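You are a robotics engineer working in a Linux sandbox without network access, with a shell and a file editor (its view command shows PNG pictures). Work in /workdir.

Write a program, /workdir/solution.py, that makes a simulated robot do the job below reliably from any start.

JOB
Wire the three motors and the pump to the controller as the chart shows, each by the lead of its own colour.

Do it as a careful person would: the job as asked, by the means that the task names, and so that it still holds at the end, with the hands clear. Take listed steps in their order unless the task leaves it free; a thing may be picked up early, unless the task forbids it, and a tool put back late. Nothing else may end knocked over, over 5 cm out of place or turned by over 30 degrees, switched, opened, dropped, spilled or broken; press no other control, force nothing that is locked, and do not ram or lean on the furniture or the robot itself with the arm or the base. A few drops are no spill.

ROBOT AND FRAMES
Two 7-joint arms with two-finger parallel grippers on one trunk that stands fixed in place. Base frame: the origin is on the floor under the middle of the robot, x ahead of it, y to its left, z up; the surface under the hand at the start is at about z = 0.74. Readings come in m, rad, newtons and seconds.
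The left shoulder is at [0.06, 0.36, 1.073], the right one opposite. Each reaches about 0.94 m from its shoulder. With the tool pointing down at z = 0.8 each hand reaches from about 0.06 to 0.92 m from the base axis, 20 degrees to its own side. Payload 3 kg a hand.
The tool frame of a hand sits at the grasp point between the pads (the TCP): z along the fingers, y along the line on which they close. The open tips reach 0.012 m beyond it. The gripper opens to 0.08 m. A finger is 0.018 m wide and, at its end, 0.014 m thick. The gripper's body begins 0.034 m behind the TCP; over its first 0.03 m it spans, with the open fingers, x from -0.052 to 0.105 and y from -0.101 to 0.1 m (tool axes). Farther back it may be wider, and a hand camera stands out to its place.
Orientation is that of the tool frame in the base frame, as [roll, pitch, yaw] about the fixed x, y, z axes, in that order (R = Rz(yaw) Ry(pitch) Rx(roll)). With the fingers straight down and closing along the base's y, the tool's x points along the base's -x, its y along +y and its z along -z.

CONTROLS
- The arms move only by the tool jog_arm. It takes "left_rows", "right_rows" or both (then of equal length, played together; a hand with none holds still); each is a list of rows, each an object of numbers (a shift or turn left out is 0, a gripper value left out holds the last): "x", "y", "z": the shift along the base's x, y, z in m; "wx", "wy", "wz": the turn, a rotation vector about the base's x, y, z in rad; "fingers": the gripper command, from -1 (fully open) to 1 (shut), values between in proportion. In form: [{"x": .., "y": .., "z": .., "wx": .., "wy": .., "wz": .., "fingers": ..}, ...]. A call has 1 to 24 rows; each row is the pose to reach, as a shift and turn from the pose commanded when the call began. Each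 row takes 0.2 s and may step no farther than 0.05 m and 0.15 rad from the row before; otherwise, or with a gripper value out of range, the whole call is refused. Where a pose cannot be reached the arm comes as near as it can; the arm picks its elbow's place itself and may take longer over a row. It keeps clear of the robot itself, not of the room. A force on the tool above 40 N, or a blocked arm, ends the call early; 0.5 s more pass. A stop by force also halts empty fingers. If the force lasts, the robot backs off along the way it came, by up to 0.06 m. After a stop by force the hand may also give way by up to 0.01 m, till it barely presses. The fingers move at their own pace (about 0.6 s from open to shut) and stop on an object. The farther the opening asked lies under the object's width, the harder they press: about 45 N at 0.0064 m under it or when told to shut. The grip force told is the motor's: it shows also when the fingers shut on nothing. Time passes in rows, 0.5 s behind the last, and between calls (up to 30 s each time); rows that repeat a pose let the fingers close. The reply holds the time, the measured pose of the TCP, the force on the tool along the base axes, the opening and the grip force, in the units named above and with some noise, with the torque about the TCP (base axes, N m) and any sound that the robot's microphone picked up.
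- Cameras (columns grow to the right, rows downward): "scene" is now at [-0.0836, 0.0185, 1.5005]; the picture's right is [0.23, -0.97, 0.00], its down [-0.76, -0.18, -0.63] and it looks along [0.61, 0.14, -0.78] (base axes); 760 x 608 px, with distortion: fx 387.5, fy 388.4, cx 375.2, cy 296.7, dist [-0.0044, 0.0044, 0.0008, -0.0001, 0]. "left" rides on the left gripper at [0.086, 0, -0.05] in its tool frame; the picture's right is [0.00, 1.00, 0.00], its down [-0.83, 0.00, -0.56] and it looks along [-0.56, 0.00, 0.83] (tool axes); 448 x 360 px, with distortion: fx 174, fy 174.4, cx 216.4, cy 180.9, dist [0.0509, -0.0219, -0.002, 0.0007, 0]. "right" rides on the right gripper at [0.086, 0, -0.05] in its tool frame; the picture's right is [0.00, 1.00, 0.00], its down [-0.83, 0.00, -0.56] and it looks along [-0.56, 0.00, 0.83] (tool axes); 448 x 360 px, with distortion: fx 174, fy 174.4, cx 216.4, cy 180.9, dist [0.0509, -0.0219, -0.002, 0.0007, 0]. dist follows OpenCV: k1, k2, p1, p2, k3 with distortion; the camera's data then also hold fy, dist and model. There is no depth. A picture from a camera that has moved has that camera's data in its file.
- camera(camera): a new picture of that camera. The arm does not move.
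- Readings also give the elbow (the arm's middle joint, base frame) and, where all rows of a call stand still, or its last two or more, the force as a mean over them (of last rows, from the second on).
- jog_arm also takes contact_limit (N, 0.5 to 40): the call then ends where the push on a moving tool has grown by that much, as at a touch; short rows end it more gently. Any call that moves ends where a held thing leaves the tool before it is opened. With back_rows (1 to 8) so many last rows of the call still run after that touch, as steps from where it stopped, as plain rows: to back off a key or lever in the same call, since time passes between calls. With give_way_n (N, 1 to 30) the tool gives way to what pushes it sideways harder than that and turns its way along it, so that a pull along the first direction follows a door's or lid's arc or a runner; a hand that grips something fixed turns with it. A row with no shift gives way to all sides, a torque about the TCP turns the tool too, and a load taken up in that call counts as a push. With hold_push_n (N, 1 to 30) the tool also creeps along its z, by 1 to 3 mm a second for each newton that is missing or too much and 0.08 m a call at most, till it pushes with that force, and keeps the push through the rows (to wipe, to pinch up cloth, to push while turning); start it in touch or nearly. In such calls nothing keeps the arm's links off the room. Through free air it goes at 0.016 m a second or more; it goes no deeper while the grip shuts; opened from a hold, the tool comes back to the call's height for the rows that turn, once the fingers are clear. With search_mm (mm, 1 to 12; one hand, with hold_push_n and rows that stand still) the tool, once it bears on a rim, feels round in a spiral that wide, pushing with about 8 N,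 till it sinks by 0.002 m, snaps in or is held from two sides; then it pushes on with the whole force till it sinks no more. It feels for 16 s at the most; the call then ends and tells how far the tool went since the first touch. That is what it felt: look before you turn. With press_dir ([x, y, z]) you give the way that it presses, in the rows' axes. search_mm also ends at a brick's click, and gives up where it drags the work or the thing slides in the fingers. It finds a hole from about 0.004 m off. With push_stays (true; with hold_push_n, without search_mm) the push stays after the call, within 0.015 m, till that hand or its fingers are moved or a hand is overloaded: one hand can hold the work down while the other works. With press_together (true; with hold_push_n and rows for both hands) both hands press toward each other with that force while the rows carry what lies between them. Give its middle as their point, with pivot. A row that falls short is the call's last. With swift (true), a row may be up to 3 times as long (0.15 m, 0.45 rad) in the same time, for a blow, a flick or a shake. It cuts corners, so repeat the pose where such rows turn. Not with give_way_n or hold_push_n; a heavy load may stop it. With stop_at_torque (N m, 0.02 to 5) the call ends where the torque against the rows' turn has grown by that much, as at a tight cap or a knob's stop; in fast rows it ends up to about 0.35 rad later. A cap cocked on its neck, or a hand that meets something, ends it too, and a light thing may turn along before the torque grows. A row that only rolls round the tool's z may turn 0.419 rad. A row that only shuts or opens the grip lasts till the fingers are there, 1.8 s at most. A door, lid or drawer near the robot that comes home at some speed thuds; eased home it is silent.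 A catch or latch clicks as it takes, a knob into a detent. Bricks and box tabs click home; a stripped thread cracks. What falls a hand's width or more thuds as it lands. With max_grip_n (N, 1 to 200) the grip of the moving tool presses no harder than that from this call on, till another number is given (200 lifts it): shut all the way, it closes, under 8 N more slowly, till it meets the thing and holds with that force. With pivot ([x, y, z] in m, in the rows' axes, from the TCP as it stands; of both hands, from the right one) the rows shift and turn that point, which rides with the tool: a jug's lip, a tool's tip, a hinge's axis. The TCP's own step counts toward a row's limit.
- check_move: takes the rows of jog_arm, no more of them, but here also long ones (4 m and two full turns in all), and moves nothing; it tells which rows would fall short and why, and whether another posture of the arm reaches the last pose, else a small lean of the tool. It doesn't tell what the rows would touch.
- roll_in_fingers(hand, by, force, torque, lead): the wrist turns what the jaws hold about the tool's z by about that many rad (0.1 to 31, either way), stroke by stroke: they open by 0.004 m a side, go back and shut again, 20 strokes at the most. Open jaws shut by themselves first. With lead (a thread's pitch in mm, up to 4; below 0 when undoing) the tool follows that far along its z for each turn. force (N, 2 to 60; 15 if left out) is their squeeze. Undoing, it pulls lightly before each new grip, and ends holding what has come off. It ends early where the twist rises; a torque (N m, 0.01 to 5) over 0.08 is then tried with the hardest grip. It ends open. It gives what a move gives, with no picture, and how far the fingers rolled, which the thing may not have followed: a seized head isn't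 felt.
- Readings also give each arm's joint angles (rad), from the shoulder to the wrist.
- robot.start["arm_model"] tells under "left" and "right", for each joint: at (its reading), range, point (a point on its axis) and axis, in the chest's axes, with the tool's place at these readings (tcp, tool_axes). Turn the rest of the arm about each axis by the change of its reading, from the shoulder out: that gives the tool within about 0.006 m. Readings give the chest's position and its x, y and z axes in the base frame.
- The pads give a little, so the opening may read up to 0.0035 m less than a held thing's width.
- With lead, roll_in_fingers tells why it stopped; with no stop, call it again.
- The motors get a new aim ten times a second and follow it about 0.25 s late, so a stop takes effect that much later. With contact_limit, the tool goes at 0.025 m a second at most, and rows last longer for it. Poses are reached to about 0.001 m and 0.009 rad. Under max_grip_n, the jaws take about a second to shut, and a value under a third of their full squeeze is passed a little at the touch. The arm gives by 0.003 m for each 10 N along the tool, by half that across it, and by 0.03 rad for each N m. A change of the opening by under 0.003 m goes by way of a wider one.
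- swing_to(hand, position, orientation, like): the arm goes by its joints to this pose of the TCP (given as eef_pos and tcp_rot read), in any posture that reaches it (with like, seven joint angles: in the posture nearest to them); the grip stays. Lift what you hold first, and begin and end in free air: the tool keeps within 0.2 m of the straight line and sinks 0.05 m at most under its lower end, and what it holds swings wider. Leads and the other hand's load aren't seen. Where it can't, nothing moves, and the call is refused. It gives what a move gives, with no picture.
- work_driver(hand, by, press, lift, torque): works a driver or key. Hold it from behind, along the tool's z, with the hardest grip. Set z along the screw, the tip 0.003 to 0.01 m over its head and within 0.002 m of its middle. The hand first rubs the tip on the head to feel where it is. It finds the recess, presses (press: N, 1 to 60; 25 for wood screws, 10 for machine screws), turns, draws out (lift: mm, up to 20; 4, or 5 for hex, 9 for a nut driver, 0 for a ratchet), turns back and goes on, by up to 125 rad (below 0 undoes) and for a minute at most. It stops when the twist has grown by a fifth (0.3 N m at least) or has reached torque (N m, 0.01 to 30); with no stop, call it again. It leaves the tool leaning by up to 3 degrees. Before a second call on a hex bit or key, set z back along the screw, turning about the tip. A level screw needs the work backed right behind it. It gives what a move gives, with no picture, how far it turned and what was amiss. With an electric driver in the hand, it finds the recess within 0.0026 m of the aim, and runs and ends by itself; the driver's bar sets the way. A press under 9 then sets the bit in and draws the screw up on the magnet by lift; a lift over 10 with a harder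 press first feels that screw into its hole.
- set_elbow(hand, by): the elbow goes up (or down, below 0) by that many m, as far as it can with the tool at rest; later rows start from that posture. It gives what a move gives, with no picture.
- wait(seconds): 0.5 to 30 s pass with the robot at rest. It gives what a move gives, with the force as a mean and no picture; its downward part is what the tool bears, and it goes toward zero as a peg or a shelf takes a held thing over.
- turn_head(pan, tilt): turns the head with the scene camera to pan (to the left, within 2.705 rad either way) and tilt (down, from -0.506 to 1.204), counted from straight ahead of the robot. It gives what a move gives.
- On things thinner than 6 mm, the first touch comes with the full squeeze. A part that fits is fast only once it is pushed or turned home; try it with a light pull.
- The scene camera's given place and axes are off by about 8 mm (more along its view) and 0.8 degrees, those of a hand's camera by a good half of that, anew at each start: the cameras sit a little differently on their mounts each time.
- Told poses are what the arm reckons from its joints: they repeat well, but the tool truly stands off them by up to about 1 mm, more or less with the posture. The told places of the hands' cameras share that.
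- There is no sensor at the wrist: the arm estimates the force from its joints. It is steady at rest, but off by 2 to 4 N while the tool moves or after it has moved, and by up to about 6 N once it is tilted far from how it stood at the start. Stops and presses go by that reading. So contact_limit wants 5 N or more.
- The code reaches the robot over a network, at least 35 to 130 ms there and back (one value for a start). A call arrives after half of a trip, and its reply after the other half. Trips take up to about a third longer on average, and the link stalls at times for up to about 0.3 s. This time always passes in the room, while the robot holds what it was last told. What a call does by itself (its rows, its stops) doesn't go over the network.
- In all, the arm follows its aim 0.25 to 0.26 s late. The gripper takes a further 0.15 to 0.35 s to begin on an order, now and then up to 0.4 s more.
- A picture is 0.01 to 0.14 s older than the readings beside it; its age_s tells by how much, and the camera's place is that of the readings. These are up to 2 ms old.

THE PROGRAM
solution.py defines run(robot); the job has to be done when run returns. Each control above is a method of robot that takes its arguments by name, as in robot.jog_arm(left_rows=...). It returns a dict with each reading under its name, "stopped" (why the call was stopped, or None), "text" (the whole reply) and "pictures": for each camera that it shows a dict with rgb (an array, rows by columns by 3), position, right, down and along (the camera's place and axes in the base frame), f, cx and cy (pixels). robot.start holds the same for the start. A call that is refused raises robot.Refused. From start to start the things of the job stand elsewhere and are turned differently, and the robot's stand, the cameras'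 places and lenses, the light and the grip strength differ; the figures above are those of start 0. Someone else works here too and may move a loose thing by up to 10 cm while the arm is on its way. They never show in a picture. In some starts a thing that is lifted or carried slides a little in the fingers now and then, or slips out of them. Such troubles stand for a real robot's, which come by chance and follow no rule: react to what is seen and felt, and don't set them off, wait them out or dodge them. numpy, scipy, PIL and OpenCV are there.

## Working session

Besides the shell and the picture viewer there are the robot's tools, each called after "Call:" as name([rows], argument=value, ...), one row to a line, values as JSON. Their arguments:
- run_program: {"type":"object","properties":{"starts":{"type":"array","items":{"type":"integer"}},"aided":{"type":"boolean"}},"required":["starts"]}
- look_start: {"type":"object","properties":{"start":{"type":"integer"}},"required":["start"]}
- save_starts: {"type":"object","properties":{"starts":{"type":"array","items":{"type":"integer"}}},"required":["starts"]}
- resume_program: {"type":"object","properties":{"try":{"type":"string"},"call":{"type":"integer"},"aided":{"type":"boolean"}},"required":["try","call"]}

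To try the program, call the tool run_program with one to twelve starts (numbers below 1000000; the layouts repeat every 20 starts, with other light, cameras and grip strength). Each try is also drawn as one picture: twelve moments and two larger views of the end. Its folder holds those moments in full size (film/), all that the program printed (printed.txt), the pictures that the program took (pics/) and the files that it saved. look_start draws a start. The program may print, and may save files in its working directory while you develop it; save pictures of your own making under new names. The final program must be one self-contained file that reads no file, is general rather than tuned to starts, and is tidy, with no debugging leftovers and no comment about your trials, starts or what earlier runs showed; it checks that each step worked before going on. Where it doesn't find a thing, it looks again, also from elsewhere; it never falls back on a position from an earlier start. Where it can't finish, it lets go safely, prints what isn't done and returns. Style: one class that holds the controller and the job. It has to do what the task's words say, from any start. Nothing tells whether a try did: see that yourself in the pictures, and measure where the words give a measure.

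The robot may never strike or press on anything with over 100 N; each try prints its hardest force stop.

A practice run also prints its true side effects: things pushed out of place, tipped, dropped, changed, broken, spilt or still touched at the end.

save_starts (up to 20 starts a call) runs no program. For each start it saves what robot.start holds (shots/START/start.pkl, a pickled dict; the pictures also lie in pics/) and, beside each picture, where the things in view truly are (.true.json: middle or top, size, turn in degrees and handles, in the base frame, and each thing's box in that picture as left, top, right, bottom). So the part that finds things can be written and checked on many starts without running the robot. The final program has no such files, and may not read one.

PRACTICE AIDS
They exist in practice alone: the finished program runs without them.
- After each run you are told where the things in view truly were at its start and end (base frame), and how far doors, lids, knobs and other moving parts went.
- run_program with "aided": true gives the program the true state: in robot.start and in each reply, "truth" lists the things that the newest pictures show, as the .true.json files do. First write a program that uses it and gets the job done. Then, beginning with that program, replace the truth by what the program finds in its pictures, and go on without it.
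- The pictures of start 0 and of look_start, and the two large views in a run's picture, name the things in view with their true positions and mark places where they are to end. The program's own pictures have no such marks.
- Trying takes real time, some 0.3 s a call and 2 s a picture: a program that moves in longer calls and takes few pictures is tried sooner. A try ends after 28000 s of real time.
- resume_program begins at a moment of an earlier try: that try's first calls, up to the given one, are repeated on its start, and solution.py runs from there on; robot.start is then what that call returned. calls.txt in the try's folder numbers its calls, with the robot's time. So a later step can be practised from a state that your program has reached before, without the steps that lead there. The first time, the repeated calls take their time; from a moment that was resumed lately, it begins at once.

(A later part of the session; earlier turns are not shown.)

```bash
cd /workdir && cat src/a_vision.py
```

```text
"""Wire the three motors and the pump to the controller, each by the lead of its own colour.

The chart joins every device to the controller socket of the same colour. The program
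measures the eight sockets with the hand cameras, calibrating these on the way, and then
takes the plugs one at a time: look, grasp, check the grasp, push home, try with a pull.
A plug that cannot be grasped squarely where it lies is first laid where it can.

A tool pose is the array [x, y, z, yaw, tilt]: at yaw 0 the hand's camera looks along the
base's x, and a positive tilt swings the fingertips ahead. A plug's own x points along its
nose and its y across its width. Lengths are in metres and angles in radians.
"""
import itertools
from operator import attrgetter
from types import SimpleNamespace as Record

import cv2
import numpy as np
from scipy.optimize import least_squares
from scipy.spatial.transform import Rotation

COLOURS = ("red", "blue", "yellow", "green")
SIDE = {"left": 1, "right": -1}
UP = np.array([0.0, 0.0, 1.0])
ORIGIN = Record(centre=np.zeros(3), axes=np.eye(3))

# The parts, as boxes given by their lowest and highest corner.
BODY = np.array([[-0.012, -0.009, -0.007], [0.012, 0.009, 0.007]])
NOSE = np.array([[0.012, -0.006, -0.003], [0.021, 0.006, 0.003]])
BOOT = np.array([[-0.021, -0.003, -0.003], [-0.012, 0.003, 0.003]])
TAIL = np.array([[-0.08, -0.006, -0.005], [-0.012, 0.006, 0.003]])
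FRAME = np.array([[0.0, -0.0131, -0.0111], [0.0, 0.0131, 0.0111]])
SEATED = np.array([[-0.045, -0.009, -0.007], [0.0, 0.009, 0.007]])
DEVICES = np.array([[[-0.012, -0.33, 0.0], [0.3, 0.33, 0.006]], [[0.0, -0.32, 0.0], [0.3, 0.32, 0.075]],
                    [[0.045, -0.32, 0.0], [0.3, 0.32, 0.096]], [[0.085, -1.0, 0.0], [0.3, 1.0, 1.0]]])
WORK_AREA = np.array([[-0.32, -0.4, 0.007], [0.0, 0.5, 0.007]])
BENCH_Z = 0.74
SOCKET_HEIGHT = 0.045
LOOK_HEIGHT = 0.095
LEAD_LENGTH = 0.5
WOOD = np.array([1.0, 0.83, 0.60])


# ---------------------------------------------------------------- geometry

def wrapped(angle):
    return (angle + np.pi) % (2 * np.pi) - np.pi


def heading(yaw):
    return np.array([np.cos(yaw), np.sin(yaw), 0.0])


def yaw_of(vector):
    return np.arctan2(vector[1], vector[0])


def turned(yaw, pitch=0.0, roll=0.0):
    return Rotation.from_euler("xyz", [roll, pitch, yaw]).as_matrix()


def tool_axes(pose):
    return turned(pose[3], -pose[4]) * [-1, 1, -1]


def shifted(pose, shift):
    return np.r_[pose[:3] + shift, pose[3:]]


def corners(box):
    return np.array(list(itertools.product(*box.T)))


def in_world(thing, points):
    return thing.centre + points @ thing.axes.T


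def in_frame(thing, points):
    return (points - thing.centre) @ thing.axes


def nudged(thing, change):
    """A copy of a thing, shifted and turned by six numbers in its own axes."""
    axes = thing.axes @ Rotation.from_rotvec(change[3:]).as_matrix()
    return Record(**{**vars(thing), "centre": in_world(thing, change[:3]), "axes": axes})


def carried(thing, old, new):
    """A copy of a thing that rode along while a frame went from its old place to a new one."""
    return Record(**{**vars(thing), "centre": in_world(new, in_frame(old, thing.centre)),
                     "axes": new.axes @ old.axes.T @ thing.axes})


def pitch_between(one, other):
    return Rotation.from_matrix(one.axes.T @ other.axes).as_rotvec()[1]


def apart(one, other):
    return np.linalg.norm(one.centre - other.centre)


def bend_of(plug):
    """About where the lead of a lying plug doubles back."""
    return plug.centre - LEAD_LENGTH / 2 * heading(plug.yaw)


def box_distance(box, points):
    return np.linalg.norm(points - np.clip(points, box[0], box[1]), axis=-1)


def lattice(box, spacing):
    """Points that fill a box."""
    ticks = [np.linspace(a, b, int(np.ceil((b - a) / spacing)) + 1) for a, b in np.transpose(box)]
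    return np.stack(np.meshgrid(*ticks, indexing="ij"), -1).reshape(-1, 3)


# ---------------------------------------------------------------- pictures

def camera_frame(picture):
    axes = np.transpose([picture["right"], picture["down"], picture["along"]])
    return Record(centre=np.array(picture["position"], float), axes=Rotation.from_matrix(axes).as_matrix())


def project(view, points):
    seen = in_frame(view, points)
    depth = np.maximum(seen[..., 2], 1e-3)
    x, y = np.clip(seen[..., 0] / depth, -5, 5), np.clip(seen[..., 1] / depth, -5, 5)
    r2 = np.minimum(x * x + y * y, 3.0)
    k1, k2, p1, p2, k3 = view.dist
    gain = 1 + r2 * (k1 + r2 * (k2 + r2 * k3))
    bent = np.stack([x * gain + 2 * p1 * x * y + p2 * (r2 + 2 * x * x),
                     y * gain + 2 * p2 * x * y + p1 * (r2 + 2 * y * y)], -1)
    return bent * np.diag(view.matrix)[:2] + view.matrix[:2, 2]


def ray(view, pixel):
    flat = cv2.undistortPoints(np.array([[pixel]], float), view.matrix, view.dist).ravel()
    return view.axes @ np.r_[flat, 1.0]


def sample(image, pixels):
    """The image's values at a two-dimensional array of pixels; 0 outside it."""
    return cv2.remap(image, pixels.astype(np.float32), None, cv2.INTER_LINEAR)


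def ramp(value, zero, one):
    return np.clip((value - zero) / (one - zero), 0, 1)


def wood_colour(rgb):
    """The colour of the bench in a picture."""
    hue, sat, value = cv2.split(cv2.cvtColor(rgb, cv2.COLOR_RGB2HSV))
    wooden = (hue > 20) & (hue < 50) & (sat > 0.27) & (sat < 0.6) & (value > 0.25)
    return np.median(rgb[wooden], axis=0) if wooden.sum() > 500 else 0.55 * WOOD


def colour_layers(rgb):
    """How much each pixel looks like a lead, the bench, a pale nose or a dark part."""
    hue, sat, value = cv2.split(cv2.cvtColor(cv2.GaussianBlur(rgb, (0, 0), 0.7), cv2.COLOR_RGB2HSV))
    value = value / float(wood_colour(rgb)[0])

    def near(middle, span):
        return ramp(np.abs((hue - middle + 180) % 360 - 180), span + 4, span - 4)

    vivid = ramp(sat * value, 0.07, 0.15)
    layers = {"red": np.minimum(near(357, 18), ramp(sat, 0.38, 0.52)),
              "blue": np.minimum(near(222, 28), ramp(sat, 0.28, 0.44)),
              "green": np.minimum(near(132, 45), ramp(sat, 0.26, 0.42)),
              "yellow": np.minimum(near(47, 12), ramp(sat * hue / 60, 0.36, 0.48))}
    layers = {colour: np.minimum(layer, vivid) for colour, layer in layers.items()}
    layers["lead"] = np.max(list(layers.values()), axis=0)
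    plain = 1 - layers["lead"]
    layers["rich"] = ramp(sat, 0.5, 0.6) * vivid
    layers["pale"] = ramp(sat, 0.33, 0.18) * ramp(value, 0.45, 0.7)
    layers["dark"] = ramp(value, 0.7, 0.45) * plain
    layers["wood"] = near(35, 16) * ramp(sat, 0.15, 0.25) * ramp(value, 0.3, 0.42) * plain
    layers["seen"] = np.ones_like(plain)
    return layers


def silhouette(view, thing, shape, grow):
    """A mask of the picture where a convex part of a thing is, grown by so many pixels."""
    pixels = np.int32(np.round(8 * project(view, in_world(thing, shape))))
    mask = cv2.fillConvexPoly(np.zeros(view.rgb.shape[:2], np.uint8), cv2.convexHull(pixels), 1, shift=3)
    return np.float32(cv2.dilate(mask, np.ones((2 * grow + 1,) * 2, np.uint8)))


def outline(view, thing, shape):
    """Evenly spaced points on a convex part's outline, and its normals there in the picture."""
    pixels = project(view, in_world(thing, shape))
    hull = cv2.convexHull(np.float32(pixels), returnPoints=False).ravel()
    hull = np.r_[hull, hull[0]]
    edges = np.diff(pixels[hull], axis=0)
    lengths = np.linalg.norm(edges, axis=1) + 1e-9
    marks = np.r_[0, np.cumsum(lengths)]
    stops = np.linspace(0, marks[-1], int(np.clip(marks[-1] / 2, 8, 80)) + 2)[1:-1]
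    points = np.transpose([np.interp(stops, marks, column) for column in shape[hull].T])
    normals = edges[:, ::-1] * [1, -1] / lengths[:, None]
    return points, normals[np.searchsorted(marks, stops) - 1]


def outline_hits(view, thing, shape, layer, reach, hidden=None):
    """Where a layer of the picture has the edge that belongs to each point of an outline."""
    points, normals = outline(view, thing, shape)
    start = project(view, in_world(thing, points))
    shown = np.ones(len(start), bool) if hidden is None else sample(hidden, start[None])[0] < 0.5

    def across(image, steps):
        return sample(image, start[:, None] + steps[..., None] * normals[:, None])

    steps = np.arange(-reach, reach + 1.5, 0.25)
    inside = across(view.layers[layer], steps[None]) > 0.5
    gaps = np.where(inside[:, :-1] & ~inside[:, 1:], np.abs(steps[:-1] - 0.5), np.inf)
    offsets = steps[gaps.argmin(1)] - 0.25
    for _ in range(3):
        window = offsets[:, None] + np.linspace(-2, 2, 17)
        profile = across(view.rgb, window)
        outer = profile[:, -3:].mean(1, keepdims=True)
        contrast = profile[:, :3].mean(1, keepdims=True) - outer
        filled = ((profile - outer) * contrast).sum(2) / ((contrast ** 2).sum(2) + 1e-6)
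        offsets = offsets + 4.25 * (np.clip(filled, 0, 1).mean(1) - 0.5)
    hits = start + offsets[:, None] * normals
    found = shown & np.isfinite(gaps.min(1)) & (np.abs(offsets) < reach)
    found &= across(view.layers["seen"], window).min(1) > 0.99
    return Record(points=points[found], normals=normals[found], pixels=hits[found], tried=shown.sum())


def edge_misses(view, thing, hits):
    return ((project(view, in_world(thing, hits.points)) - hits.pixels) * hits.normals).sum(1)


def tempered(misses, scale):
    """Residuals in which outliers count for little."""
    return np.sign(misses) * np.sqrt(np.log1p((misses / scale) ** 2))


def plug_shapes():
    """The plug's rounded body, its nose and its tapering boot as sets of points."""
    rounding = np.array([way for way in itertools.product((-1, 0, 1), repeat=3) if any(way)])
    rounding = 0.0012 * rounding / np.linalg.norm(rounding, axis=1, keepdims=True)
    body = (corners(BODY - 0.0012 * np.sign(BODY))[:, None] + rounding).reshape(-1, 3)
    boot = [[x, radius * np.cos(angle), radius * np.sin(angle)]
            for x, radius in ((-0.012, 0.0038), (-0.021, 0.0026)) for angle in np.radians(range(0, 360, 30))]
    return body, corners(NOSE), np.array(boot)


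def fit_plug(view, plug, freedom):
    """Move a plug until its outlines fit the picture; `fit` is the share of them that does."""
    change, freedom = np.zeros(6), np.array(freedom)
    body, nose, boot = plug_shapes()
    parts = [(boot, "dark"), (body, plug.colour), (nose, "pale")]
    if in_frame(plug, view.centre)[0] > 0:
        parts.reverse()

    def misses(change, all_hits):
        moved = nudged(plug, change * freedom)
        return np.concatenate([edge_misses(view, moved, hits) for hits in all_hits])

    for reach in (5, 3, 1.5):
        moved = nudged(plug, change * freedom)
        all_hits, nearer = [], np.zeros_like(view.layers["seen"])
        for shape, layer in parts:
            all_hits.append(outline_hits(view, moved, shape, layer, reach, hidden=nearer))
            nearer += silhouette(view, moved, shape, 1)
        change = least_squares(lambda x: np.r_[tempered(misses(x, all_hits), reach / 2), x], change).x
    fitted = nudged(plug, change * freedom)
    fitted.fit = (np.abs(misses(change, all_hits)) < 0.8).sum() / sum(hits.tried for hits in all_hits)
    return fitted


def back_match(view, plug, shift):
    """How well the picture shows the back and the boot of a plug shifted along its length."""
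    def share(layer, low, high):
        points = lattice([low, high], 0.001) + [shift, 0, 0]
        return sample(view.layers[layer], project(view, in_world(plug, np.array([points, points * [1, -1, 1]])))).mean()

    return (share(plug.colour, [-0.012, 0.0045, -0.007], [-0.012, 0.008, 0.0])
            - share(plug.colour, [-0.012, 0.0045, -0.014], [-0.012, 0.008, -0.007])
            + share("dark", [-0.02, 0.0, 0.001], [-0.013, 0.002, 0.001]) / 2)


def stand_off(view, plug):
    """How far a plug stands back from this place in the picture; None if it is not about there."""
    score, shift = max((back_match(view, plug, shift), shift) for shift in np.arange(-0.012, 0.005, 0.0005))
    return -shift if score > 0.7 and shift > -0.008 else None


def plug_stencil(axes, sight, size):
    """Weights on the lead, pale and dark layers that a plug leaves in a millimetre plan."""
    def shadow(box):
        points = corners(box) @ axes.T
        flat = (points - np.outer(points[:, 2] / sight[2], sight))[:, 1::-1] * 1000 + size // 2
        image = np.zeros((size, size), np.uint8)
        return cv2.fillConvexPoly(image, cv2.convexHull(np.int32(np.round(flat * 8))), 1, shift=3) > 0

    body, nose, boot = shadow(BODY - 0.0004 * np.sign(BODY)), shadow(NOSE), shadow(BOOT)
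    if axes[:, 0] @ sight < 0:
        body, boot = body & ~nose, boot & ~body
    else:
        body, nose = body & ~boot, nose & ~body
    rim = (cv2.dilate(np.uint8(body), np.ones((7, 7), np.uint8)) > 0) & ~body
    return np.dstack([body / body.sum() - 0.5 * rim / rim.sum(),
                      0.5 * (nose - 0.5 * boot) / max(nose.sum(), 50),
                      0.3 * (boot - 0.2 * nose) / max(boot.sum(), 30)]).astype(np.float32)


def plan_of(view, colour, grid):
    """A lead's own, the pale and the dark layer on a millimetre grid, bridged under other cables."""
    def disc(size):
        return cv2.getStructuringElement(cv2.MORPH_ELLIPSE, (size, size))

    pixels = project(view, grid)
    own, pale, dark, lead = (sample(view.layers[name], pixels) for name in (colour, "pale", "dark", "lead"))
    crossed = cv2.dilate(lead - own, disc(31)) * cv2.dilate(sample(view.layers["rich"], pixels), disc(3))
    bridged = cv2.morphologyEx(own, cv2.MORPH_CLOSE, disc(17)) * np.maximum(crossed, cv2.dilate(lead - own, disc(5)))
    veiled = 0.45 * cv2.morphologyEx(lead - own, cv2.MORPH_TOPHAT, disc(11))
    return np.dstack([np.max([own, bridged, veiled], axis=0), pale, dark])


def match_plug(view, colour, near, span):
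    """The lying plug that best explains the picture within span millimetres of a point."""
    size = 65
    ticks = np.arange(-(size // 2) - span, size // 2 + span + 1) / 1000
    grid = near + np.stack(np.meshgrid(ticks, ticks, [0.0], indexing="ij"), -1)[:, :, 0]
    plan = plan_of(view, colour, grid)

    def best_at(yaw):
        scores = cv2.matchTemplate(plan, plug_stencil(turned(yaw), near - view.centre, size), cv2.TM_CCORR)
        _, score, _, (column, row) = cv2.minMaxLoc(scores)
        return Record(colour=colour, centre=grid[row + size // 2, column + size // 2], axes=turned(yaw),
                      yaw=wrapped(yaw), score=score, view=view)

    rough = max(map(best_at, np.radians(np.arange(0, 360, 12))), key=attrgetter("score"))
    return max(map(best_at, rough.yaw + np.radians(np.arange(-8, 9, 2))), key=attrgetter("score"))


def find_plugs(view, grid):
    """The plugs that lie within a millimetre grid of points at their height."""
    plugs = []
    for colour in COLOURS:
        mask = np.uint8(plan_of(view, colour, grid)[..., 0] > 0.5)
        thickness = cv2.distanceTransform(np.pad(mask, 1), cv2.DIST_L2, 5)[1:-1, 1:-1].copy()
        for _ in range(5):
            _, thickest, _, (column, row) = cv2.minMaxLoc(thickness)
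            if thickest < 4.2:
                break
            cv2.circle(thickness, (column, row), 15, 0, -1)
            plugs.append(match_plug(view, colour, grid[row, column], 10))
    return plugs


def stray_cables(plug):
    """The leads in the plug's picture, less the plug itself and the cable right behind it."""
    own = sum(silhouette(plug.view, plug, corners(box), 3) for box in (BODY, TAIL))
    return plug.view.layers["lead"] - plug.view.layers[plug.colour] * np.minimum(own, 1)


def lies_over(view, upper, lower, region):
    """Whether the lead of one colour hides a piece of another lead's cable in a region of the picture."""
    _, labels, stats, _ = cv2.connectedComponentsWithStats(np.uint8(view.layers[lower] > 0.3))
    pieces = [np.uint8(labels == label) for label in np.flatnonzero(stats[:, cv2.CC_STAT_AREA] > 15) if label]
    near = sum(cv2.dilate(piece, np.ones((11, 11), np.uint8)) for piece in pieces)
    return ((near > 1) & (view.layers[upper] * region > 0.5)).any()


def frame_blobs(view):
    """Coloured patches of a socket's size on a dark face."""
    blobs = []
    for colour in COLOURS:
        mask = np.uint8(view.layers[colour] > 0.5)
        for contour in cv2.findContours(mask, cv2.RETR_EXTERNAL, cv2.CHAIN_APPROX_NONE)[0]:
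            if len(contour) < 12:
                continue
            patch = cv2.fillConvexPoly(np.zeros_like(mask), cv2.convexHull(contour), 1)
            rim = cv2.dilate(patch, np.ones((7, 7), np.uint8)) > cv2.dilate(patch, np.ones((3, 3), np.uint8))
            pixel = np.argwhere(patch).mean(0)[::-1]
            sight = ray(view, pixel)
            if view.layers["dark"][rim].mean() < 0.7 or sight[2] > -0.05:
                continue
            centre = view.centre + sight * (BENCH_Z + SOCKET_HEIGHT - view.centre[2]) / sight[2]
            outline = cv2.convexHull(np.float32(project(view, centre + corners(FRAME))))
            shared = cv2.intersectConvexConvex(outline, np.float32(cv2.convexHull(contour)))[0]
            if shared > 0.35 * max(cv2.contourArea(outline), patch.sum()):
                blobs.append(Record(colour=colour, centre=centre, pixel=pixel))
    return blobs


def adjust(views, sockets):
    """Solve for a camera's error on its mount and for the sockets' places together."""
    freedom = np.r_[[0.003] * 3, [0.006] * 3, [0.03] * 3 * len(sockets)]

    def state(x):
        x = x * freedom
        return ([nudged(view, x[:6]) for view in views],
                [nudged(socket, np.r_[shift, 0, 0, 0]) for socket, shift in zip(sockets, x[6:].reshape(-1, 3))])

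    def blob_residuals(x, pairs):
        cameras, frames = state(x)
        misses = [project(cameras[i], frames[j].centre) - pixel for i, j, pixel in pairs]
        return np.r_[6 * tempered(np.ravel(misses), 4.0), x]

    def edge_residuals(x, pairs):
        cameras, frames = state(x)
        misses = [tempered(edge_misses(cameras[i], frames[j], hits), 0.6) for i, j, hits in pairs]
        return np.concatenate(misses + [x])

    pairs = [(i, j, blob.pixel) for i, view in enumerate(views) for blob in frame_blobs(view)
             for j, socket in enumerate(sockets)
             if blob.colour == socket.colour and np.linalg.norm(blob.centre - socket.centre) < 0.08]
    x = least_squares(blob_residuals, np.zeros(len(freedom)), args=(pairs,)).x
    for reach in (3, 1.5):
        cameras, frames = state(x)
        pairs = [(i, j, outline_hits(camera, frame, corners(FRAME), frame.colour, reach))
                 for i, camera in enumerate(cameras) for j, frame in enumerate(frames)
                 if np.linalg.norm(frame.centre - camera.centre) < 0.33]
        pairs = [(i, j, hits) for i, j, hits in pairs if len(hits.points) > 0.6 * hits.tried]
        x = least_squares(edge_residuals, x, args=(pairs,), max_nfev=15).x
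    sightings = [sum(j == index for _, j, _ in pairs) for index in range(len(sockets))]
    return (x * freedom)[:6], [frame.centre for frame in state(x)[1]], sightings
```

```bash
cd /workdir && cat src/b_control.py src/x_dev.py src/z_run.py; cat mk.sh q.sh l.sh p.sh ed.py
```

```text
# ---------------------------------------------------------------- the hand

# Points on the gripper's body, its camera and one finger, in the tool frame.
PALM = np.vstack([lattice([[-0.021, -0.102, -0.034], [0.021, 0.102, -0.034]], 0.012),
                  lattice([[-0.032, -0.104, -0.064], [0.032, 0.104, -0.064]], 0.07),
                  lattice([[-0.052, -0.016, -0.064], [-0.021, 0.016, -0.034]], 0.016),
                  lattice([[0.077, -0.012, -0.056], [0.095, 0.012, -0.044]], 0.012),
                  lattice([[0.033, -0.012, -0.059], [0.105, 0.012, -0.059]], 0.012)])
FINGER = np.vstack([lattice([[-0.009, 0.0, 0.0], [0.009, 0.014, 0.012]], 0.007),
                    lattice([[-0.01, 0.0, -0.026], [0.01, 0.026, -0.013]], 0.013)])
WRIST_RANGE = 2.85


def both_fingers(points, opening):
    one = points + [0, opening / 2, 0]
    return np.vstack([one, one * [1, -1, 1]])


def tool_frame(pose):
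    return Record(centre=pose[:3], axes=tool_axes(pose))


def is_clear(pose, opening, obstacles, margin=0.0):
    """Whether the hand at a pose keeps off all obstacles, given as pairs of a frame and a box."""
    points = in_world(tool_frame(pose), np.vstack([PALM, both_fingers(FINGER, opening)]))
    margins = margin + np.where(np.arange(len(points)) < len(PALM), 0.005, 0.002)
    return all((box_distance(box, in_frame(thing, points)) > margins).all() for thing, box in obstacles)


def tip_depth(tilt):
    """How far the fingertips reach below the TCP."""
    return 0.012 * np.cos(tilt) + 0.009 * abs(np.sin(tilt))


def shoulder(hand):
    return np.array([0.06, 0.36 * SIDE[hand], 1.073])


def spare_reach(hand, pose):
    """How much farther the arm could comfortably stretch at a pose."""
    along = tool_axes(pose)[:, 2]
    span = pose[:3] - 0.207 * along - shoulder(hand)
    across = np.linalg.norm(span - (span @ along) * along) - 0.088
    return 0.695 - np.hypot(across, span @ along)


def wrist_middle(hand, point):
    return yaw_of(point - shoulder(hand)) - 0.785 * SIDE[hand]


def wrist_yaw(hand, point, yaw):
    """The same direction as yaw within the wrist's range, or None."""
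    turn = wrapped(yaw - wrist_middle(hand, point))
    return wrist_middle(hand, point) + turn if abs(turn) < WRIST_RANGE else None


def within_reach(hand, pose):
    """The pose, drawn toward the shoulder and turned back as far as need be."""
    for _ in range(100):
        if spare_reach(hand, pose) > 0:
            break
        pose = shifted(pose, 0.005 * heading(yaw_of(shoulder(hand) - pose[:3])))
    middle = wrist_middle(hand, pose[:3])
    return np.r_[pose[:3], np.clip(pose[3], middle - WRIST_RANGE, middle + WRIST_RANGE), pose[4]]


def make_grip(turn, skew, tilt, along, floor, opening, widths, cost):
    """A way to hold a lying plug.

    The tool is turned from the nose by `turn` plus `skew` and stands `along` the plug from
    its middle, with the fingertips `floor` over the bench. The fingers come down at
    `opening`, and a good hold reads an opening within `widths`.
    """
    sweep = lattice([[-0.009, 0, 0.012], [0.009, 0.004 + opening / 2, 0.012]], 0.003)
    gap = lattice([[-0.009, -opening / 2, 0.012], [0.009, opening / 2, 0.012]], 0.002)
    return Record(turn=turn, skew=skew, tilt=tilt, along=along, floor=floor, opening=opening,
                  widths=widths, cost=cost, soles=both_fingers(sweep, 0.02), gap=gap)


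def square_grips(skews=(0,), floors=(0.002,), openings=(0.034,), setbacks=(0,)):
    """Grips across the plug's width that leave its nose free, the best first."""
    grips = []
    stances = ((0, 0.12, 0), (0, 0, 0.3), (0, 0.27, 0.3), (0, 0.45, 3), (np.pi, -0.3, 0.8), (np.pi, -0.45, 1.6))
    for (turn, tilt, cost), skew, floor, opening, back in itertools.product(stances, skews, floors, openings, setbacks):
        along = min(0.008 - 0.012 * abs(np.sin(tilt)) - 0.009 * np.cos(tilt), -0.0025) - back
        cost += 5 * abs(skew) + (300 + 1000 * abs(tilt)) * (floor - 0.002) + 80 * (0.034 - opening) + 250 * back
        grips.append(make_grip(turn, skew, tilt, along, floor, opening, (0.0155, 0.0195), cost))
    return sorted(grips, key=attrgetter("cost"))


def pinching_grips():
    """Grips that serve only to move a plug: by its length, or by two opposite corners."""
    grips = []
    for turn, tilt in itertools.product((np.pi / 2, -np.pi / 2), (0, 0.3, -0.3, 0.55, -0.55)):
        for skew, opening in itertools.product((0, 0.18, -0.18), (0.038, 0.031)):
            cost = 2 + abs(tilt) + 5 * abs(skew) + 60 * (0.038 - opening)
            grips.append(make_grip(turn, skew, tilt, 0, 0.0112 - 0.003 * abs(tilt), opening, (0.021, 0.035), cost))
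        for skew, floor in itertools.product((0.5, -0.5, 0.7, -0.7), (0.002, 0.0045)):
            grips.append(make_grip(turn, skew, tilt, 0.004, floor, 0.052, (0.0155, 0.04), 4 + abs(tilt) + 200 * floor))
    return grips


def grip_pose(hand, plug, grip):
    """The tool pose for a grip on a level plug, or None where the arm cannot take it."""
    point = plug.centre + grip.along * heading(plug.yaw) + (grip.floor + tip_depth(grip.tilt) + BODY[0, 2]) * UP
    yaw = wrist_yaw(hand, point, plug.yaw + grip.turn + grip.skew)
    if yaw is not None and spare_reach(hand, np.r_[point, yaw, grip.tilt]) > 0:
        return np.r_[point, yaw, grip.tilt]
    return None


PLAIN_GRIPS = square_grips()
SQUARE_GRIPS = square_grips((0, 0.17, -0.17, 0.3, -0.3), (0.002, 0.005), (0.034, 0.028, 0.024), (0, 0.004))
CARRYING_GRIPS = sorted(SQUARE_GRIPS + pinching_grips(), key=attrgetter("cost"))


class Wiring:
    """The arms' controller and the wiring job."""

    def __init__(self, robot):
        self.robot = robot
        self.reply = robot.start
        self.pose = {hand: np.zeros(5) for hand in SIDE}
        self.axes = {}
        for hand in SIDE:
            self.adopt_measured(hand)
        self.mount = dict.fromkeys(SIDE, np.zeros(6))
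        self.balance = {}
        self.sounds = []
        self.stand = None
        self.inward = None
        self.sockets = []
        self.active = None
        self.plugs = []
        self.overview = None
        self.steps = dict.fromkeys(COLOURS, 0)
        self.current = None
        self.misses = []

    # ------------------------------------------------------------ control

    def take(self, reply):
        """Keep a reply's readings and note its sounds."""
        self.reply = {**self.reply, **reply}
        self.sounds += [line for line in reply["text"].splitlines() if line.startswith("heard")]
        return reply

    def heard(self, sound):
        """How often a sound has been heard so far."""
        return sum(line.count(sound) for line in self.sounds)

    def latched(self):
        """How many plugs are fast, going by the sounds."""
        return self.heard("snap") - self.heard("pop")

    def tool(self, hand):
        """The measured tool frame."""
        return Record(centre=np.array(self.reply[hand + "_eef_pos"]),
                      axes=Rotation.from_euler("xyz", self.reply[hand + "_tcp_rot"]).as_matrix())

    def opening(self, hand):
        return self.reply[hand + "_opening"]

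    def adopt_measured(self, hand):
        tool = self.tool(hand)
        ahead, yaw = -tool.axes[:, 0], self.pose[hand][3]
        self.pose[hand] = np.r_[tool.centre, yaw + wrapped(yaw_of(ahead) - yaw), np.arcsin(ahead[2])]
        self.axes[hand] = tool.axes

    def jog(self, hand, poses, opening=None, **options):
        """Play poses as the rows of one call; true if the arm got to the last."""
        rows, turn = [], Rotation.identity()
        for pose in poses:
            step = (Rotation.from_matrix(tool_axes(pose) @ self.axes[hand].T) * turn.inv()).as_rotvec()
            turn = Rotation.from_rotvec(step * 0.145 / max(np.linalg.norm(step), 0.145)) * turn
            values = np.r_[pose[:3] - self.pose[hand][:3], turn.as_rotvec()].tolist()
            rows.append(dict(zip(("x", "y", "z", "wx", "wy", "wz"), values)))
            if opening is not None:
                rows[-1]["fingers"] = float(np.clip(1 - opening / 0.04, -1, 1))
        self.take(self.robot.jog_arm(**{hand + "_rows": rows}, **options))
        if self.reply["stopped"] or "hold_push_n" in options or "out of reach" in self.reply["text"]:
            self.adopt_measured(hand)
        else:
            self.pose[hand], self.axes[hand] = np.array(poses[-1]), turn.as_matrix() @ self.axes[hand]
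        return not self.reply["stopped"] and np.linalg.norm((self.pose[hand] - poses[-1])[:3]) < 0.005

    def move(self, hand, *waypoints, speed=0.2, **options):
        """Go through the waypoints in straight lines; true if nothing stopped the arm."""
        poses = [self.pose[hand]]
        for goal in waypoints:
            change = goal - poses[-1]
            rows = max(np.linalg.norm(change[:3]) / (0.2 * speed), np.linalg.norm(change[3:]) / 0.12, 1)
            poses += list(np.linspace(poses[-1], goal, int(np.ceil(rows)) + 1)[1:])
        return all(self.jog(hand, poses[first:first + 22], **options) for first in range(1, len(poses), 22))

    def is_off(self, hand):
        """Whether the measured pose differs noticeably from the one asked for."""
        tool = self.tool(hand)
        return (np.linalg.norm(tool.centre - self.pose[hand][:3]) > 0.0007
                or Rotation.from_matrix(tool.axes.T @ self.axes[hand]).magnitude() > 0.01)

    def glide(self, hand, *waypoints, **options):
        """A move through free air that ends at rest and on its goal."""
        if not self.move(hand, *waypoints, **options):
            return False
        if self.is_off(hand):
            self.take(self.robot.wait(seconds=0.5))
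        if self.is_off(hand):
            self.adopt_measured(hand)
            return self.move(hand, waypoints[-1], speed=0.05)
        return True

    def travel(self, hand, goal, height=0.105, **options):
        """Go to a pose by a way that keeps above the leads and the devices."""
        start = self.pose[hand]
        way = [np.r_[pose[:2], max(pose[2], BENCH_Z + height), pose[3:]] for pose in (start, goal)]
        return self.glide(hand, *way, goal, **options)

    def rise(self, hand, height, **options):
        return self.glide(hand, shifted(self.pose[hand], height * UP), speed=0.06, **options)

    def grip(self, hand, opening, force=200):
        return self.jog(hand, [self.pose[hand]], opening, max_grip_n=force)

    def is_twisted(self, hand):
        """Whether the upper arm or the forearm has rolled far from its easy posture."""
        angles = self.reply[hand + "_joint angles"]
        return max(abs(angles[2]), abs(angles[4])) > 1.3

    def park(self, hand):
        """Take an empty hand aside, and untwist its arm there."""
        pose = np.array([0.36, 0.58 * SIDE[hand], BENCH_Z + 0.27, 0, 0])
        self.travel(hand, pose)
        if self.is_twisted(hand):
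            self.take(self.robot.swing_to(hand=hand, position=pose[:3].tolist(), orientation=[np.pi, 0, np.pi],
                                          like=list(map(float, self.robot.start[hand + "_joint angles"]))))
            self.pose[hand] = pose
            self.adopt_measured(hand)

    def use(self, hand):
        """Give the bench to one hand."""
        if self.active != hand:
            self.park("left" if hand == "right" else "right")
            self.active = hand

    def look(self, camera):
        picture = self.take(self.robot.camera(camera=camera))["pictures"][camera]
        rgb = picture["rgb"].astype(np.float32) / 255
        if camera not in self.balance:
            gains = WOOD / wood_colour(rgb)
            self.balance[camera] = np.float32(gains / gains[1])
        rgb *= self.balance[camera]
        matrix = np.array([[picture["f"], 0, picture["cx"]],
                           [0, picture.get("fy", picture["f"]), picture["cy"]], [0, 0, 1.0]])
        view = Record(rgb=rgb, layers=colour_layers(rgb), matrix=matrix,
                      dist=np.array(picture.get("dist", np.zeros(5)), float), **vars(camera_frame(picture)))
        return nudged(view, self.mount[camera])

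    def look_from(self, hand, pose):
        if self.is_twisted(hand):
            self.park(hand)
        self.travel(hand, within_reach(hand, pose), opening=0.08)
        return self.look(hand)

    # ------------------------------------------------------------ the sockets

    def at_stand(self, gap, left, height, yaw=0.0, tilt=0.0):
        """A tool pose by its gap to the sockets' faces, its place along them and its height."""
        point = in_world(self.stand, np.array([-gap, left, height]))
        return np.r_[point, yaw + yaw_of(self.stand.axes[:, 0]), tilt]

    def set_stand(self):
        """Lay the stand's frame on the bench under the sockets, with x leading into them."""
        centres = np.array([socket.centre for socket in self.sockets])
        slope = np.polyfit(centres[:, 1], centres[:, 0], 1)[0]
        self.stand = Record(centre=centres.mean(0) - SOCKET_HEIGHT * UP, axes=turned(-np.arctan(slope)))
        self.inward = self.stand.axes[:, 0]
        for socket in self.sockets:
            socket.axes = self.stand.axes

    @staticmethod
    def socket_row(blobs):
        """Two sockets of each colour among the blobs that stand in one row, from right to left."""
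        centres = np.array([blob.centre for blob in blobs])
        row = []
        for a, b in itertools.combinations(centres, 2):
            if abs(a[1] - b[1]) > max(0.2, 2 * abs(a[0] - b[0])):
                off = np.abs((centres - a) @ heading(yaw_of(b - a) + np.pi / 2))
                row = max(row, [blob for blob, miss in zip(blobs, off) if miss < 0.03], key=len)
        sockets = []
        for colour in COLOURS:
            rest = np.array([blob.centre for blob in row if blob.colour == colour])
            for _ in range(2):
                if not len(rest):
                    return []
                apart = np.abs(rest[:, 1, None] - rest[:, 1])
                apart = apart[(apart < 0.025).sum(1).argmax()]
                sockets.append(Record(colour=colour, centre=np.median(rest[apart < 0.025], axis=0),
                                      places={}, filled=False, grasp=None, stand_off=None))
                rest = rest[apart > 0.06]
        return sorted(sockets, key=lambda socket: socket.centre[1])

    def find_stand(self):
        blobs = []
        for x, y, height in ((0.47, 0.16, 0.17), (0.53, 0.24, 0.15), (0.42, 0.05, 0.15), (0.55, 0.05, 0.2)):
            for hand, side in SIDE.items():
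                self.use(hand)
                blobs += frame_blobs(self.look_from(hand, np.array([x, side * y, BENCH_Z + height, 0, 0.45])))
            self.sockets = self.socket_row(blobs)
            if self.sockets:
                self.set_stand()
                return True
        return False

    def measure_sockets(self, hand):
        """Calibrate a hand's camera and measure the sockets that this hand can serve."""
        self.use(hand)
        side = SIDE[hand]
        ordered = self.sockets[::side]
        outer = np.mean([in_frame(self.stand, socket.centre)[1] for socket in ordered[6:]])
        views = []
        for aside in (0.0, 0.03, -0.03):
            for gap, left, height, yaw, tilt in (
                    (0.10, outer, 0.13, 0, 0.1), (0.08, outer, 0.09, -0.3 * side, 0.45),
                    (0.09, 0.07 * side, 0.12, -0.8 * side, 0.25), (0.08, 0, 0.085, 0, 0.5),
                    (0.07, 0, 0.13, 0, -0.1), (0.09, -0.04 * side, 0.12, 0.8 * side, 0.25)):
                views.append(self.look_from(hand, self.at_stand(gap, left + aside, height, yaw, tilt)))
            mount, centres, sightings = adjust(views, ordered)
            if min(sightings[2:]) >= 2:
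                self.mount[hand] = mount
                for socket, centre in zip(ordered[2:], centres[2:]):
                    socket.places[hand] = centre
                return True
        return False

    def survey_stand(self):
        for _ in range(2):
            self.mount = dict.fromkeys(self.mount, np.zeros(6))
            if self.find_stand() and all(self.measure_sockets(hand) for hand in ("right", "left")):
                for socket in self.sockets:
                    socket.centre = np.mean(list(socket.places.values()), axis=0)
                self.set_stand()
                return True
        return False



import pickle,time
class Dev(Wiring):
    def log(s,*a): print('#%d'%s.n,*a)
    def __init__(s,robot):
        s.n=0;s.truth=None;s.quiet=False;s.marks=[];s.info='';s.q=np.zeros(2)
        class P:
            def __getattr__(_,k):
                f=getattr(robot,k)
                if not callable(f) or k=='Refused': return f
                def g(**kw):
                    try: r=f(**kw)
                    except robot.Refused as e: s.log('   ~ REFUSED',k,str(e)[:200]);raise
                    s.n+=1
                    if r.get('truth'): s.truth=r['truth']
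                    hs=[l[:150] if l.startswith('heard') else 'SHORT '+l.split('can: ')[-1][:110] for l in r['text'].splitlines() if l.startswith('heard') or 'short' in l]
                    st=str(r['stopped']).split('): ',1)[-1][:60]
                    if st.startswith('the force on the tool changed'): st='touch'
                    if k=='swing_to': s.log('   ~ SWING',np.round(s.reply[kw['hand']+'_joint angles'],1),np.round(r[kw['hand']+'_joint angles'],1))
                    if (r['stopped'] or hs) and not (s.quiet and st[:20] in 'touch|None|it sank and bears again' and hs in ([],['heard: snap'])): s.log('   ~',st,hs or '',s.rel(np.array(r[s.active+'_eef_pos']),3) if s.stand and s.active+'_eef_pos' in r else '')
                    return r
                return g
        super().__init__(P())
    def rel(s,p,n=2): return '('+','.join('%.0f'%x for x in (in_frame(s.stand,p[:3])*[-1e3,1e3,1e3])[:n])+')'
    def ps(s,p): return '%s%s%.0f'%(p.colour[0],s.rel(p.centre),np.degrees(p.yaw))+('/%.2f'%p.score if p.score<1.15 else '')
    def true(s,c,p):
        T=[t for t in s.truth or [] if t['name']==c+' plug']
        return min(T,key=lambda t:np.linalg.norm(t['centre']-p)) if T else None
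    def survey_stand(s):
        ok=super().survey_stand()
        if ok: s.log('stand',s.stand.centre,np.degrees(yaw_of(s.stand.axes[:,0])).round(2),'L-R',(np.mean([k.places['left']-k.places['right'] for k in s.sockets[2:6]],0)*1e3).round(1))
        return ok
    def survey_plugs(s):
        n=s.n;super().survey_plugs();s.marks.append(n);s.log('S',' '.join(map(s.ps,sorted(s.plugs,key=lambda p:p.colour))),'' if len(s.plugs)==len(s.open_sockets()) else 'MISSING')
    def inspect_sockets(s):
        super().inspect_sockets();s.log('I',' '.join(k.colour[0]+'%.1f'%((k.stand_off or 0)*1e3) if k.filled else '.' for k in s.sockets),'latched',s.latched())
    def tip_over(s,*a):
        s.log(' TIP');super().tip_over(*a)

    def close_on(s,p,g):
        s.shut=-1;ok=super().close_on(p,g);k=g.grip
        s.log(' grasp %s %s t%.0f%s ti%.2f%s%s c%.1f%s'%(s.current[0],g.hand[0].upper(),np.degrees(k.turn),' s%.2f'%k.skew if k.skew else '',k.tilt,' fl%.0f'%(k.floor*1e3) if k.floor>.003 else '',' op%.0f'%(k.opening*1e3) if k.opening!=.034 else '',getattr(g,'cost',0),' e%.0f'%((g.entry-g.pose)[:3]@heading(g.pose[3])*1e3) if g.entry is not g.pose else ''),s.rel(g.pose),'%.1f'%(s.opening(g.hand)*1e3) if ok else 'FAILED %.1f'%s.shut);return ok
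    def grip(s,hand,opening,**k):
        r=super().grip(hand,opening,**k)
        if opening==0: s.shut=s.opening(hand)*1e3
        return r
    def aim(s,plug,*a):
        g=super().aim(plug,*a)
        if not g: s.log(' AIM','no grasp' if plug.confirmed else 'not seen',s.ps(plug))
        return g
    def lay_down(s,grasp,pose,*a):
        s.log(' lay',s.rel(pose));s.quiet=True;super().lay_down(grasp,pose,*a);s.quiet=False
    def lay_out(s,grasp,socket):
        s.log(' layout',s.rel(s.landing(s.mate(socket),.17)));return super().lay_out(grasp,socket)
    def begin_again(s,socket):
        s.log(' UNPLUG',socket.colour);return super().begin_again(socket)
    def desc(s,p): return '[%.1f %.1f %.1f %.0f]'%(*in_frame(s.meant,p.centre)*1e3,np.degrees(pitch_between(s.meant,p)))
    def held_plug(s,hand,guess):
        p=super().held_plug(hand,guess);m=carried(s.meant,ORIGIN,s.tool(hand));t=s.true(p.colour,m.centre)
        s.info='f%.2f%s%s'%(p.fit,' SNAG' if p.snagged else '',s.desc(p))+(' T[%.1f %.1f %.1f %d]'%(*in_frame(m,np.array(t['centre']))*1e3,90-t.get('tilt',0)) if t else '');return p
    def true_seat(s,g,socket):
        s.meant=carried(s.home(g.hand,socket),tool_frame(g.seat),ORIGIN);r=super().true_seat(g,socket)
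        if r is None: s.log('  UNSOUND',s.info,s.rel(s.pose[g.hand],3))
        return r

    def push_home(s,hand,seat,*a):
        s.quiet=True;ok=super().push_home(hand,seat,*a);s.quiet=False;q=s.reply[hand+'_joint angles'];s.log('  push' if ok else '  push FAILED','[%.1f %.1f %.1f]'%tuple((s.tool(hand).centre-seat[:3])*1e3),s.info,'q %.1f %.1f'%(q[2],q[4]));return ok
    def run(s):
        try: super().run()
        finally:
            for k in s.sockets: vars(k).pop('grasp',0)
            pickle.dump(dict(marks=s.marks,mount=s.mount,balance=s.balance,stand=s.stand,sockets=s.sockets),open('data.pkl','wb'))
            s.log('end');print(' '*2500)


def run(robot):
    np.set_printoptions(precision=3,suppress=True,linewidth=200)
    Dev(robot).run()


def run(robot):
    Wiring(robot).run()
#!/bin/bash
cd /workdir; cat src/a_vision.py src/b_control.py src/c_job.py src/${1:-x_dev}.py > solution.py; python3 -c "import solution"
#!/bin/bash
# short report: only the unusual lines of each run of a batch
for d in runs/$1_start*; do f=$d/printed.txt; echo "== ${d#runs/} steps $(grep -c ' S ' $f) layouts $(grep -c layout $f) lays $(grep -c ' lay ' $f) $(grep ' end' $f)"; grep -E "FAILED|TIP|13\.[0-9]$|UNSOUND|AIM|UNPLUG|MISSING|~|Not done|Error|rror" $f | sed 's/  *$//' | cut -c1-150 | head -${2:-12}; done
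#!/bin/bash
./p.sh $1 | awk -F'[# ]' -v a=$2 -v b=$3 '$2>=a && $2<=b' | cut -c1-${4:-130}
#!/bin/bash
for r in "$@"; do echo "== $r"; sed 's/  *$//' runs/$r/printed.txt | cut -c1-210; done
import re
A,B,C,X='src/a_vision.py','src/b_control.py','src/c_job.py','src/x_dev.py'
def sub(f,a,b):
    s=open(f).read();assert s.count(a)==1,(f,a,s.count(a));open(f,'w').write(s.replace(a,b))
def meth(f,name,new):
    s=open(f).read()
    m=re.search(r'^    def %s\(.*?(?=^    def |^    # ---|^    @|^def |\Z)'%name,s,re.S|re.M);assert m,name
    open(f,'w').write(s[:m.start()]+(new.strip('\n')+'\n\n' if new else '')+s[m.end():])
```

```bash
cd /workdir && ./l.sh 017_start48 0 800 | cut -c1-170 | head -220
```

```text
== 017_start48
#49 stand [0.63  0.109 0.74 ] 0.27 L-R [-2.6 -1.9 -0.2]
#53 S b(75,-40)66 b(34,-56)68 g(155,-132)82 g(199,-126)84 r(186,44)-120 r(224,65)-122 y(30,113)-82 y(73,110)-88
#58  grasp r L t0 ti0.12 c0.0 (186,45) 17.4
#62   UNSOUND f0.78[-5.2 -1.4 0.2 0] (79,324,78)
#62  lay (103,269)
#72 S b(74,-41)66 b(33,-56)68 g(155,-132)84 g(199,-126)82 r(219,75)-128 r(108,265)0 y(30,113)-82 y(72,108)-90
#81  grasp r L t0 ti0.12 c0.0 (219,76) 17.3
#83  layout (190,209)
#94   UNSOUND f0.78[-5.2 -1.2 -0.0 1] (81,52,78)
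#94  lay (102,38)
#108 S b(34,-56)66 b(74,-40)70 g(199,-126)84 g(155,-132)84 r(160,201)116 r(103,35)2 y(30,112)-44 y(139,175)84/1.12
#117  grasp r L t180 s0.30 ti-0.30 c2.7 (159,194) 17.6
#119  layout (170,-22)
#130   push [-0.4 1.1 -2.8] f0.92[3.0 -0.3 6.1 21] q -2.1 -2.4
#144 S b(34,-56)66 b(75,-40)68 g(199,-126)82 g(155,-132)84 r(200,-21)-48/1.12 y(130,175)20 y(27,112)28
#151  grasp r L t0 ti0.27 c0.7 (202,-21) 13.4
#154  lay (144,-42)
#161 S b(34,-56)68 b(75,-40)68 g(156,-131)84 g(199,-125)84 r(144,-46)-34 y(131,172)48 y(21,118)38
#166  grasp r L t0 ti0.12 c0.0 (145,-46) 13.4
#166  TIP
#171 S b(33,-56)68 b(74,-41)66 g(155,-132)84 g(199,-126)82 r(149,-53)-46 y(131,172)48 y(21,118)38
#176  grasp r L t0 ti0.12 c2.0 (151,-52) 13.4
#177  lay (122,78)
#184 I . . . . . . . r2.0 latched 1
#190 S b(34,-56)66 b(74,-40)68 g(155,-131)82 g(199,-125)82 r(123,80)-10 y(122,164)-12 y(12,139)8
#194    ~ SWING [ 1.9  0.6 -2.5  2.7  0.4  1.  -0.9] [-0.2 -0.5 -0.4  2.7 -0.2  0.9 -0.5]
#201  grasp r L t0 ti0.00 fl5 c1.4 (124,79) 13.5
#201  TIP
#206 S b(33,-56)68 b(74,-40)70 g(155,-131)84 g(199,-125)84 r(127,68)-16 y(121,165)-8 y(16,140)24
#215  grasp r L t0 s-0.17 ti0.12 c2.9 (127,67) 13.5
#215  TIP
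#223 S b(33,-56)68 b(74,-40)68 g(155,-131)84 g(199,-125)82 r(123,72)-28 y(121,165)-8 y(17,142)16
#233  grasp r L t0 ti0.12 c4.0 (125,71) FAILED 21.5
#236 S b(33,-56)68 b(74,-41)66 g(155,-132)82 g(199,-126)84 r(124,70)-30 y(121,165)-8 y(17,142)18
#243  grasp r L t0 ti0.12 c7.0 (125,70) FAILED 21.2
#248 S b(34,-56)66 b(74,-40)70 g(155,-131)82 g(199,-125)82 r(125,70)-28 y(121,164)-12 y(20,141)14
#254  grasp b L t-90 ti0.00 fl11 op38 c2.0 (74,-40) 23.0
#255  lay (122,-21)
#265 S b(123,-22)80 b(34,-56)66 g(155,-131)82 g(199,-125)84 r(125,70)-28 y(121,165)-12 y(20,141)18
#271  grasp b L t0 ti0.12 c0.0 (123,-24) 17.3
#275  layout (190,-54)
#284   push [0.7 0.1 0.6] f0.79[0.8 -1.2 -0.9 -1] q -0.3 0.4
#291 S b(176,-55)-56 g(155,-131)84 g(199,-125)84 r(125,70)-30 y(122,164)-6 y(20,140)14
#296  grasp b L t0 ti0.12 c0.0 (177,-53) 17.4
#305   push [0.6 0.3 0.4] f0.80[-0.7 -1.2 0.8 -0] q -0.4 0.3
#313 S g(155,-132)82 g(199,-126)84 r(125,69)-30 y(122,165)-12 y(20,141)14
#320  grasp g R t0 ti0.12 c0.0 (154,-133) 17.2
#328   push [-0.0 -0.4 0.5] f0.79[2.3 -0.0 0.1 -1] q -0.4 0.4
#341 S g(198,-129)76 r(122,71)-30 y(119,166)-12 y(18,143)22
#346  grasp g R t0 ti0.12 c0.0 (200,-132) 17.3
#357   push [-0.6 0.7 0.7] f0.72[1.3 0.3 0.6 -0] q 0.0 -0.1
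#367 S r(122,72)-32 y(119,166)-12 y(18,144)24/1.12
#374  grasp y L t0 ti0.00 fl5 c1.9 (123,165) 17.3
#376  layout (150,-179)
#391   push [0.3 0.3 0.5] f0.88[-2.5 -1.3 -0.9 -1] q 0.1 -0.1
#399 S r(149,-93)-122 y(154,-62)-96
#408  grasp y R t180 ti-0.30 fl5 c4.3 (153,-53) 17.2
#417   push [-0.1 -2.2 -0.5] f0.73[0.4 -1.9 0.0 14] q -0.2 -1.3
#429 S r(147,-85)-140
#438  grasp r L t0 ti0.12 c0.3 (152,-89) 15.3
#441  lay (122,78)
#443    ~ None ['heard: pop'] (121,77,32)
#467 I . y-2.0 b-1.0 g6.0 . y-2.5 b-2.0 r2.0 latched 6
#478 S g(35,-259)-56 r(116,88)-46/0.97
#486  grasp g L t90 s-0.18 ti0.55 fl10 op38 c5.1 e-10 (35,-259) 23.0
#487  lay (149,-241)
#503 S g(141,-250)-108 r(115,86)-30/1.03
#513  grasp g R t180 ti-0.30 c0.8 (139,-245) 17.4
#524   push [-0.8 -2.1 -0.8] f0.94[-0.1 -1.7 -0.9 2] q -0.0 -0.5
#533 S r(113,87)-32
#541  grasp r R t90 ti0.00 fl11 op38 c4.3 (115,87) 23.0
#542  lay (163,52)
#552 S r(161,52)-56
#557  grasp r R t0 ti0.12 c0.0 (163,52) 17.4
#559   UNSOUND f0.75[-4.1 1.8 3.8 14] (163,52,70)
#559  lay (137,97)
#572 I g-2.5 y-1.5 b-1.0 g6.0 . y-2.0 b-1.5 r1.5 latched 7
#577 S r(138,97)-46
#584  grasp r L t0 ti0.27 c0.3 (142,98) 17.4
#592   UNSOUND f0.67[-2.9 -1.0 0.5 23] (82,52,79)
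#592  lay (144,38)
#608 S r(120,13)94/1.02
#614  grasp r L t180 ti-0.30 fl5 c3.1 (133,26) 13.6
#615  lay (139,64)
#623 S r(132,56)22
#627    ~ touch  (132,53,29)
#631  grasp r L t-90 ti0.00 fl11 op38 c4.0 (134,54) FAILED -1.0
#635 S r(131,54)18
#642  grasp r L t0 ti0.00 fl5 c9.9 (132,54) 13.4
#642  TIP
#648 S r(127,47)14
#653  grasp r L t0 ti0.12 fl5 c6.6 (128,46) 13.4
#653  TIP
#654    ~ None ['heard: pop'] (128,47,18)
#659    ~ SWING [ 1.9  0.6 -2.5  2.7  0.4  1.  -0.9] [-0.2 -0.5 -0.4  2.7 -0.2  0.9 -0.4]
#677 I g-2.0 y-2.0 b-1.0 . . y-2.5 b-2.0 r1.0 latched 6
#679 S g(36,-81)-40 r(127,52)12
#679  UNPLUG green
#686  grasp g R t180 ti-0.30 op23 c0.0 (17,-289) 17.3
#687    ~ None ['heard: pop'] (32,-289,53)
#688  layout (150,-78)
#705   push [-0.3 -2.5 -1.1] f0.84[-1.0 -2.5 -1.7 3] q -0.1 -0.4
#722 I g-2.0 y-1.5 b-1.0 . . y-2.0 b-2.0 r1.5 latched 6
#726 S g(107,-119)-24 r(128,51)8
#732  grasp g L t0 ti0.12 c0.2 (108,-118) 17.4
#743   push [-0.7 0.2 0.9] f0.74[-2.9 -1.2 1.1 -2] q -0.1 -0.0
#759 I g-2.0 y-2.0 b-1.5 g-0.5 . y-2.5 b-2.5 r1.0 latched 7
#761 S r(128,51)8
#766  grasp r L t0 ti0.00 fl5 c2.0 (128,51) 13.5
#766  TIP
#773 S r(126,45)6
#781  grasp r L t0 ti0.00 fl5 c4.4 (127,45) 13.4
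#781  TIP
#794 I g-1.5 y-2.0 b-1.0 g-0.5 . y-2.0 b-2.5 r1.0 latched 7
#795 end
```

```bash
cd /workdir && cat ov.py pv.py && python3 ov.py 017_start48:50:200 && ls runs/017_start48 runs/017_start48/film
```

```text
# top-down montage of the survey views of a run:  ov.py run [first last]
from off import *
def load_run(run):
    D=pickle.load(open(f'runs/{run}/data.pkl','rb'));w=fake();w.mount=D['mount'];w.balance=D['balance'];w.stand=D['stand'];w.sockets=D['sockets'];w.inward=w.stand.axes[:,0]
    cams=[int(l.split()[0]) for l in open(f'runs/{run}/calls.txt') if 'camera' in l]
    F=sorted(glob.glob(f'runs/{run}/pics/*.png'),key=lambda f:int(os.path.basename(f).split('_')[0]))[3:]
    return w,D,dict(zip(cams,F))
if __name__=='__main__':
  ims=[]
  for arg in sys.argv[1:]:
    run,*rng=arg.split(':');lo,hi=(list(map(int,rng))+[0,9999][len(rng):])
    w,D,F=load_run(run);res=.002
    G=in_world(w.stand,np.stack(np.meshgrid(np.arange(.07,-.32,-res),np.arange(.40,-.40,-res),[.004],indexing='ij'),-1)[:,:,0])
    for m in D['marks']:
        n=min(k for k in F if k>m)
        if not lo<=n<=hi: continue
        v=view_of(w,F[n]);im=sample(bgr(v,.62/np.median(v.rgb[...,0])),project(v,G));cv2.putText(im,run[9:]+' #'+str(n),(3,185),0,.45,(255,0,255),1);ims.append(im)
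  mont(ims,3);print(len(ims))
# pictures by call number:  pv.py [scale] run:lo:hi ...
from ov import *
args=sys.argv[1:];sc=float(args.pop(0)) if ':' not in args[0] else 1
ims=[]
for a in args:
    run,lo,hi=a.split(':');w,D,F=load_run(run)
    for n in F:
        if int(lo)<=n<=int(hi):
            v=view_of(w,F[n]);im=bgr(v,.6/np.median(v.rgb[...,0]))
            if sc>1: im=im[200:340,146:286]
            im=cv2.resize(im,None,fx=sc,fy=sc,interpolation=cv2.INTER_CUBIC if sc>1 else cv2.INTER_AREA);cv2.putText(im,run[9:]+' #%d'%n,(3,14),0,.45,(255,0,255),1);ims.append(im)
mont(ims,min(len(ims),4));print(len(ims))
7
runs/017_start48:
calls.txt
data.pkl
film
film.png
pics
printed.txt
solution.py

runs/017_start48/film:
00_0s.png
01_37s.png
02_85s.png
03_125s.png
04_210s.png
05_299s.png
06_459s.png
07_640s.png
08_788s.png
09_925s.png
10_1141s.png
11_1303s.png
```

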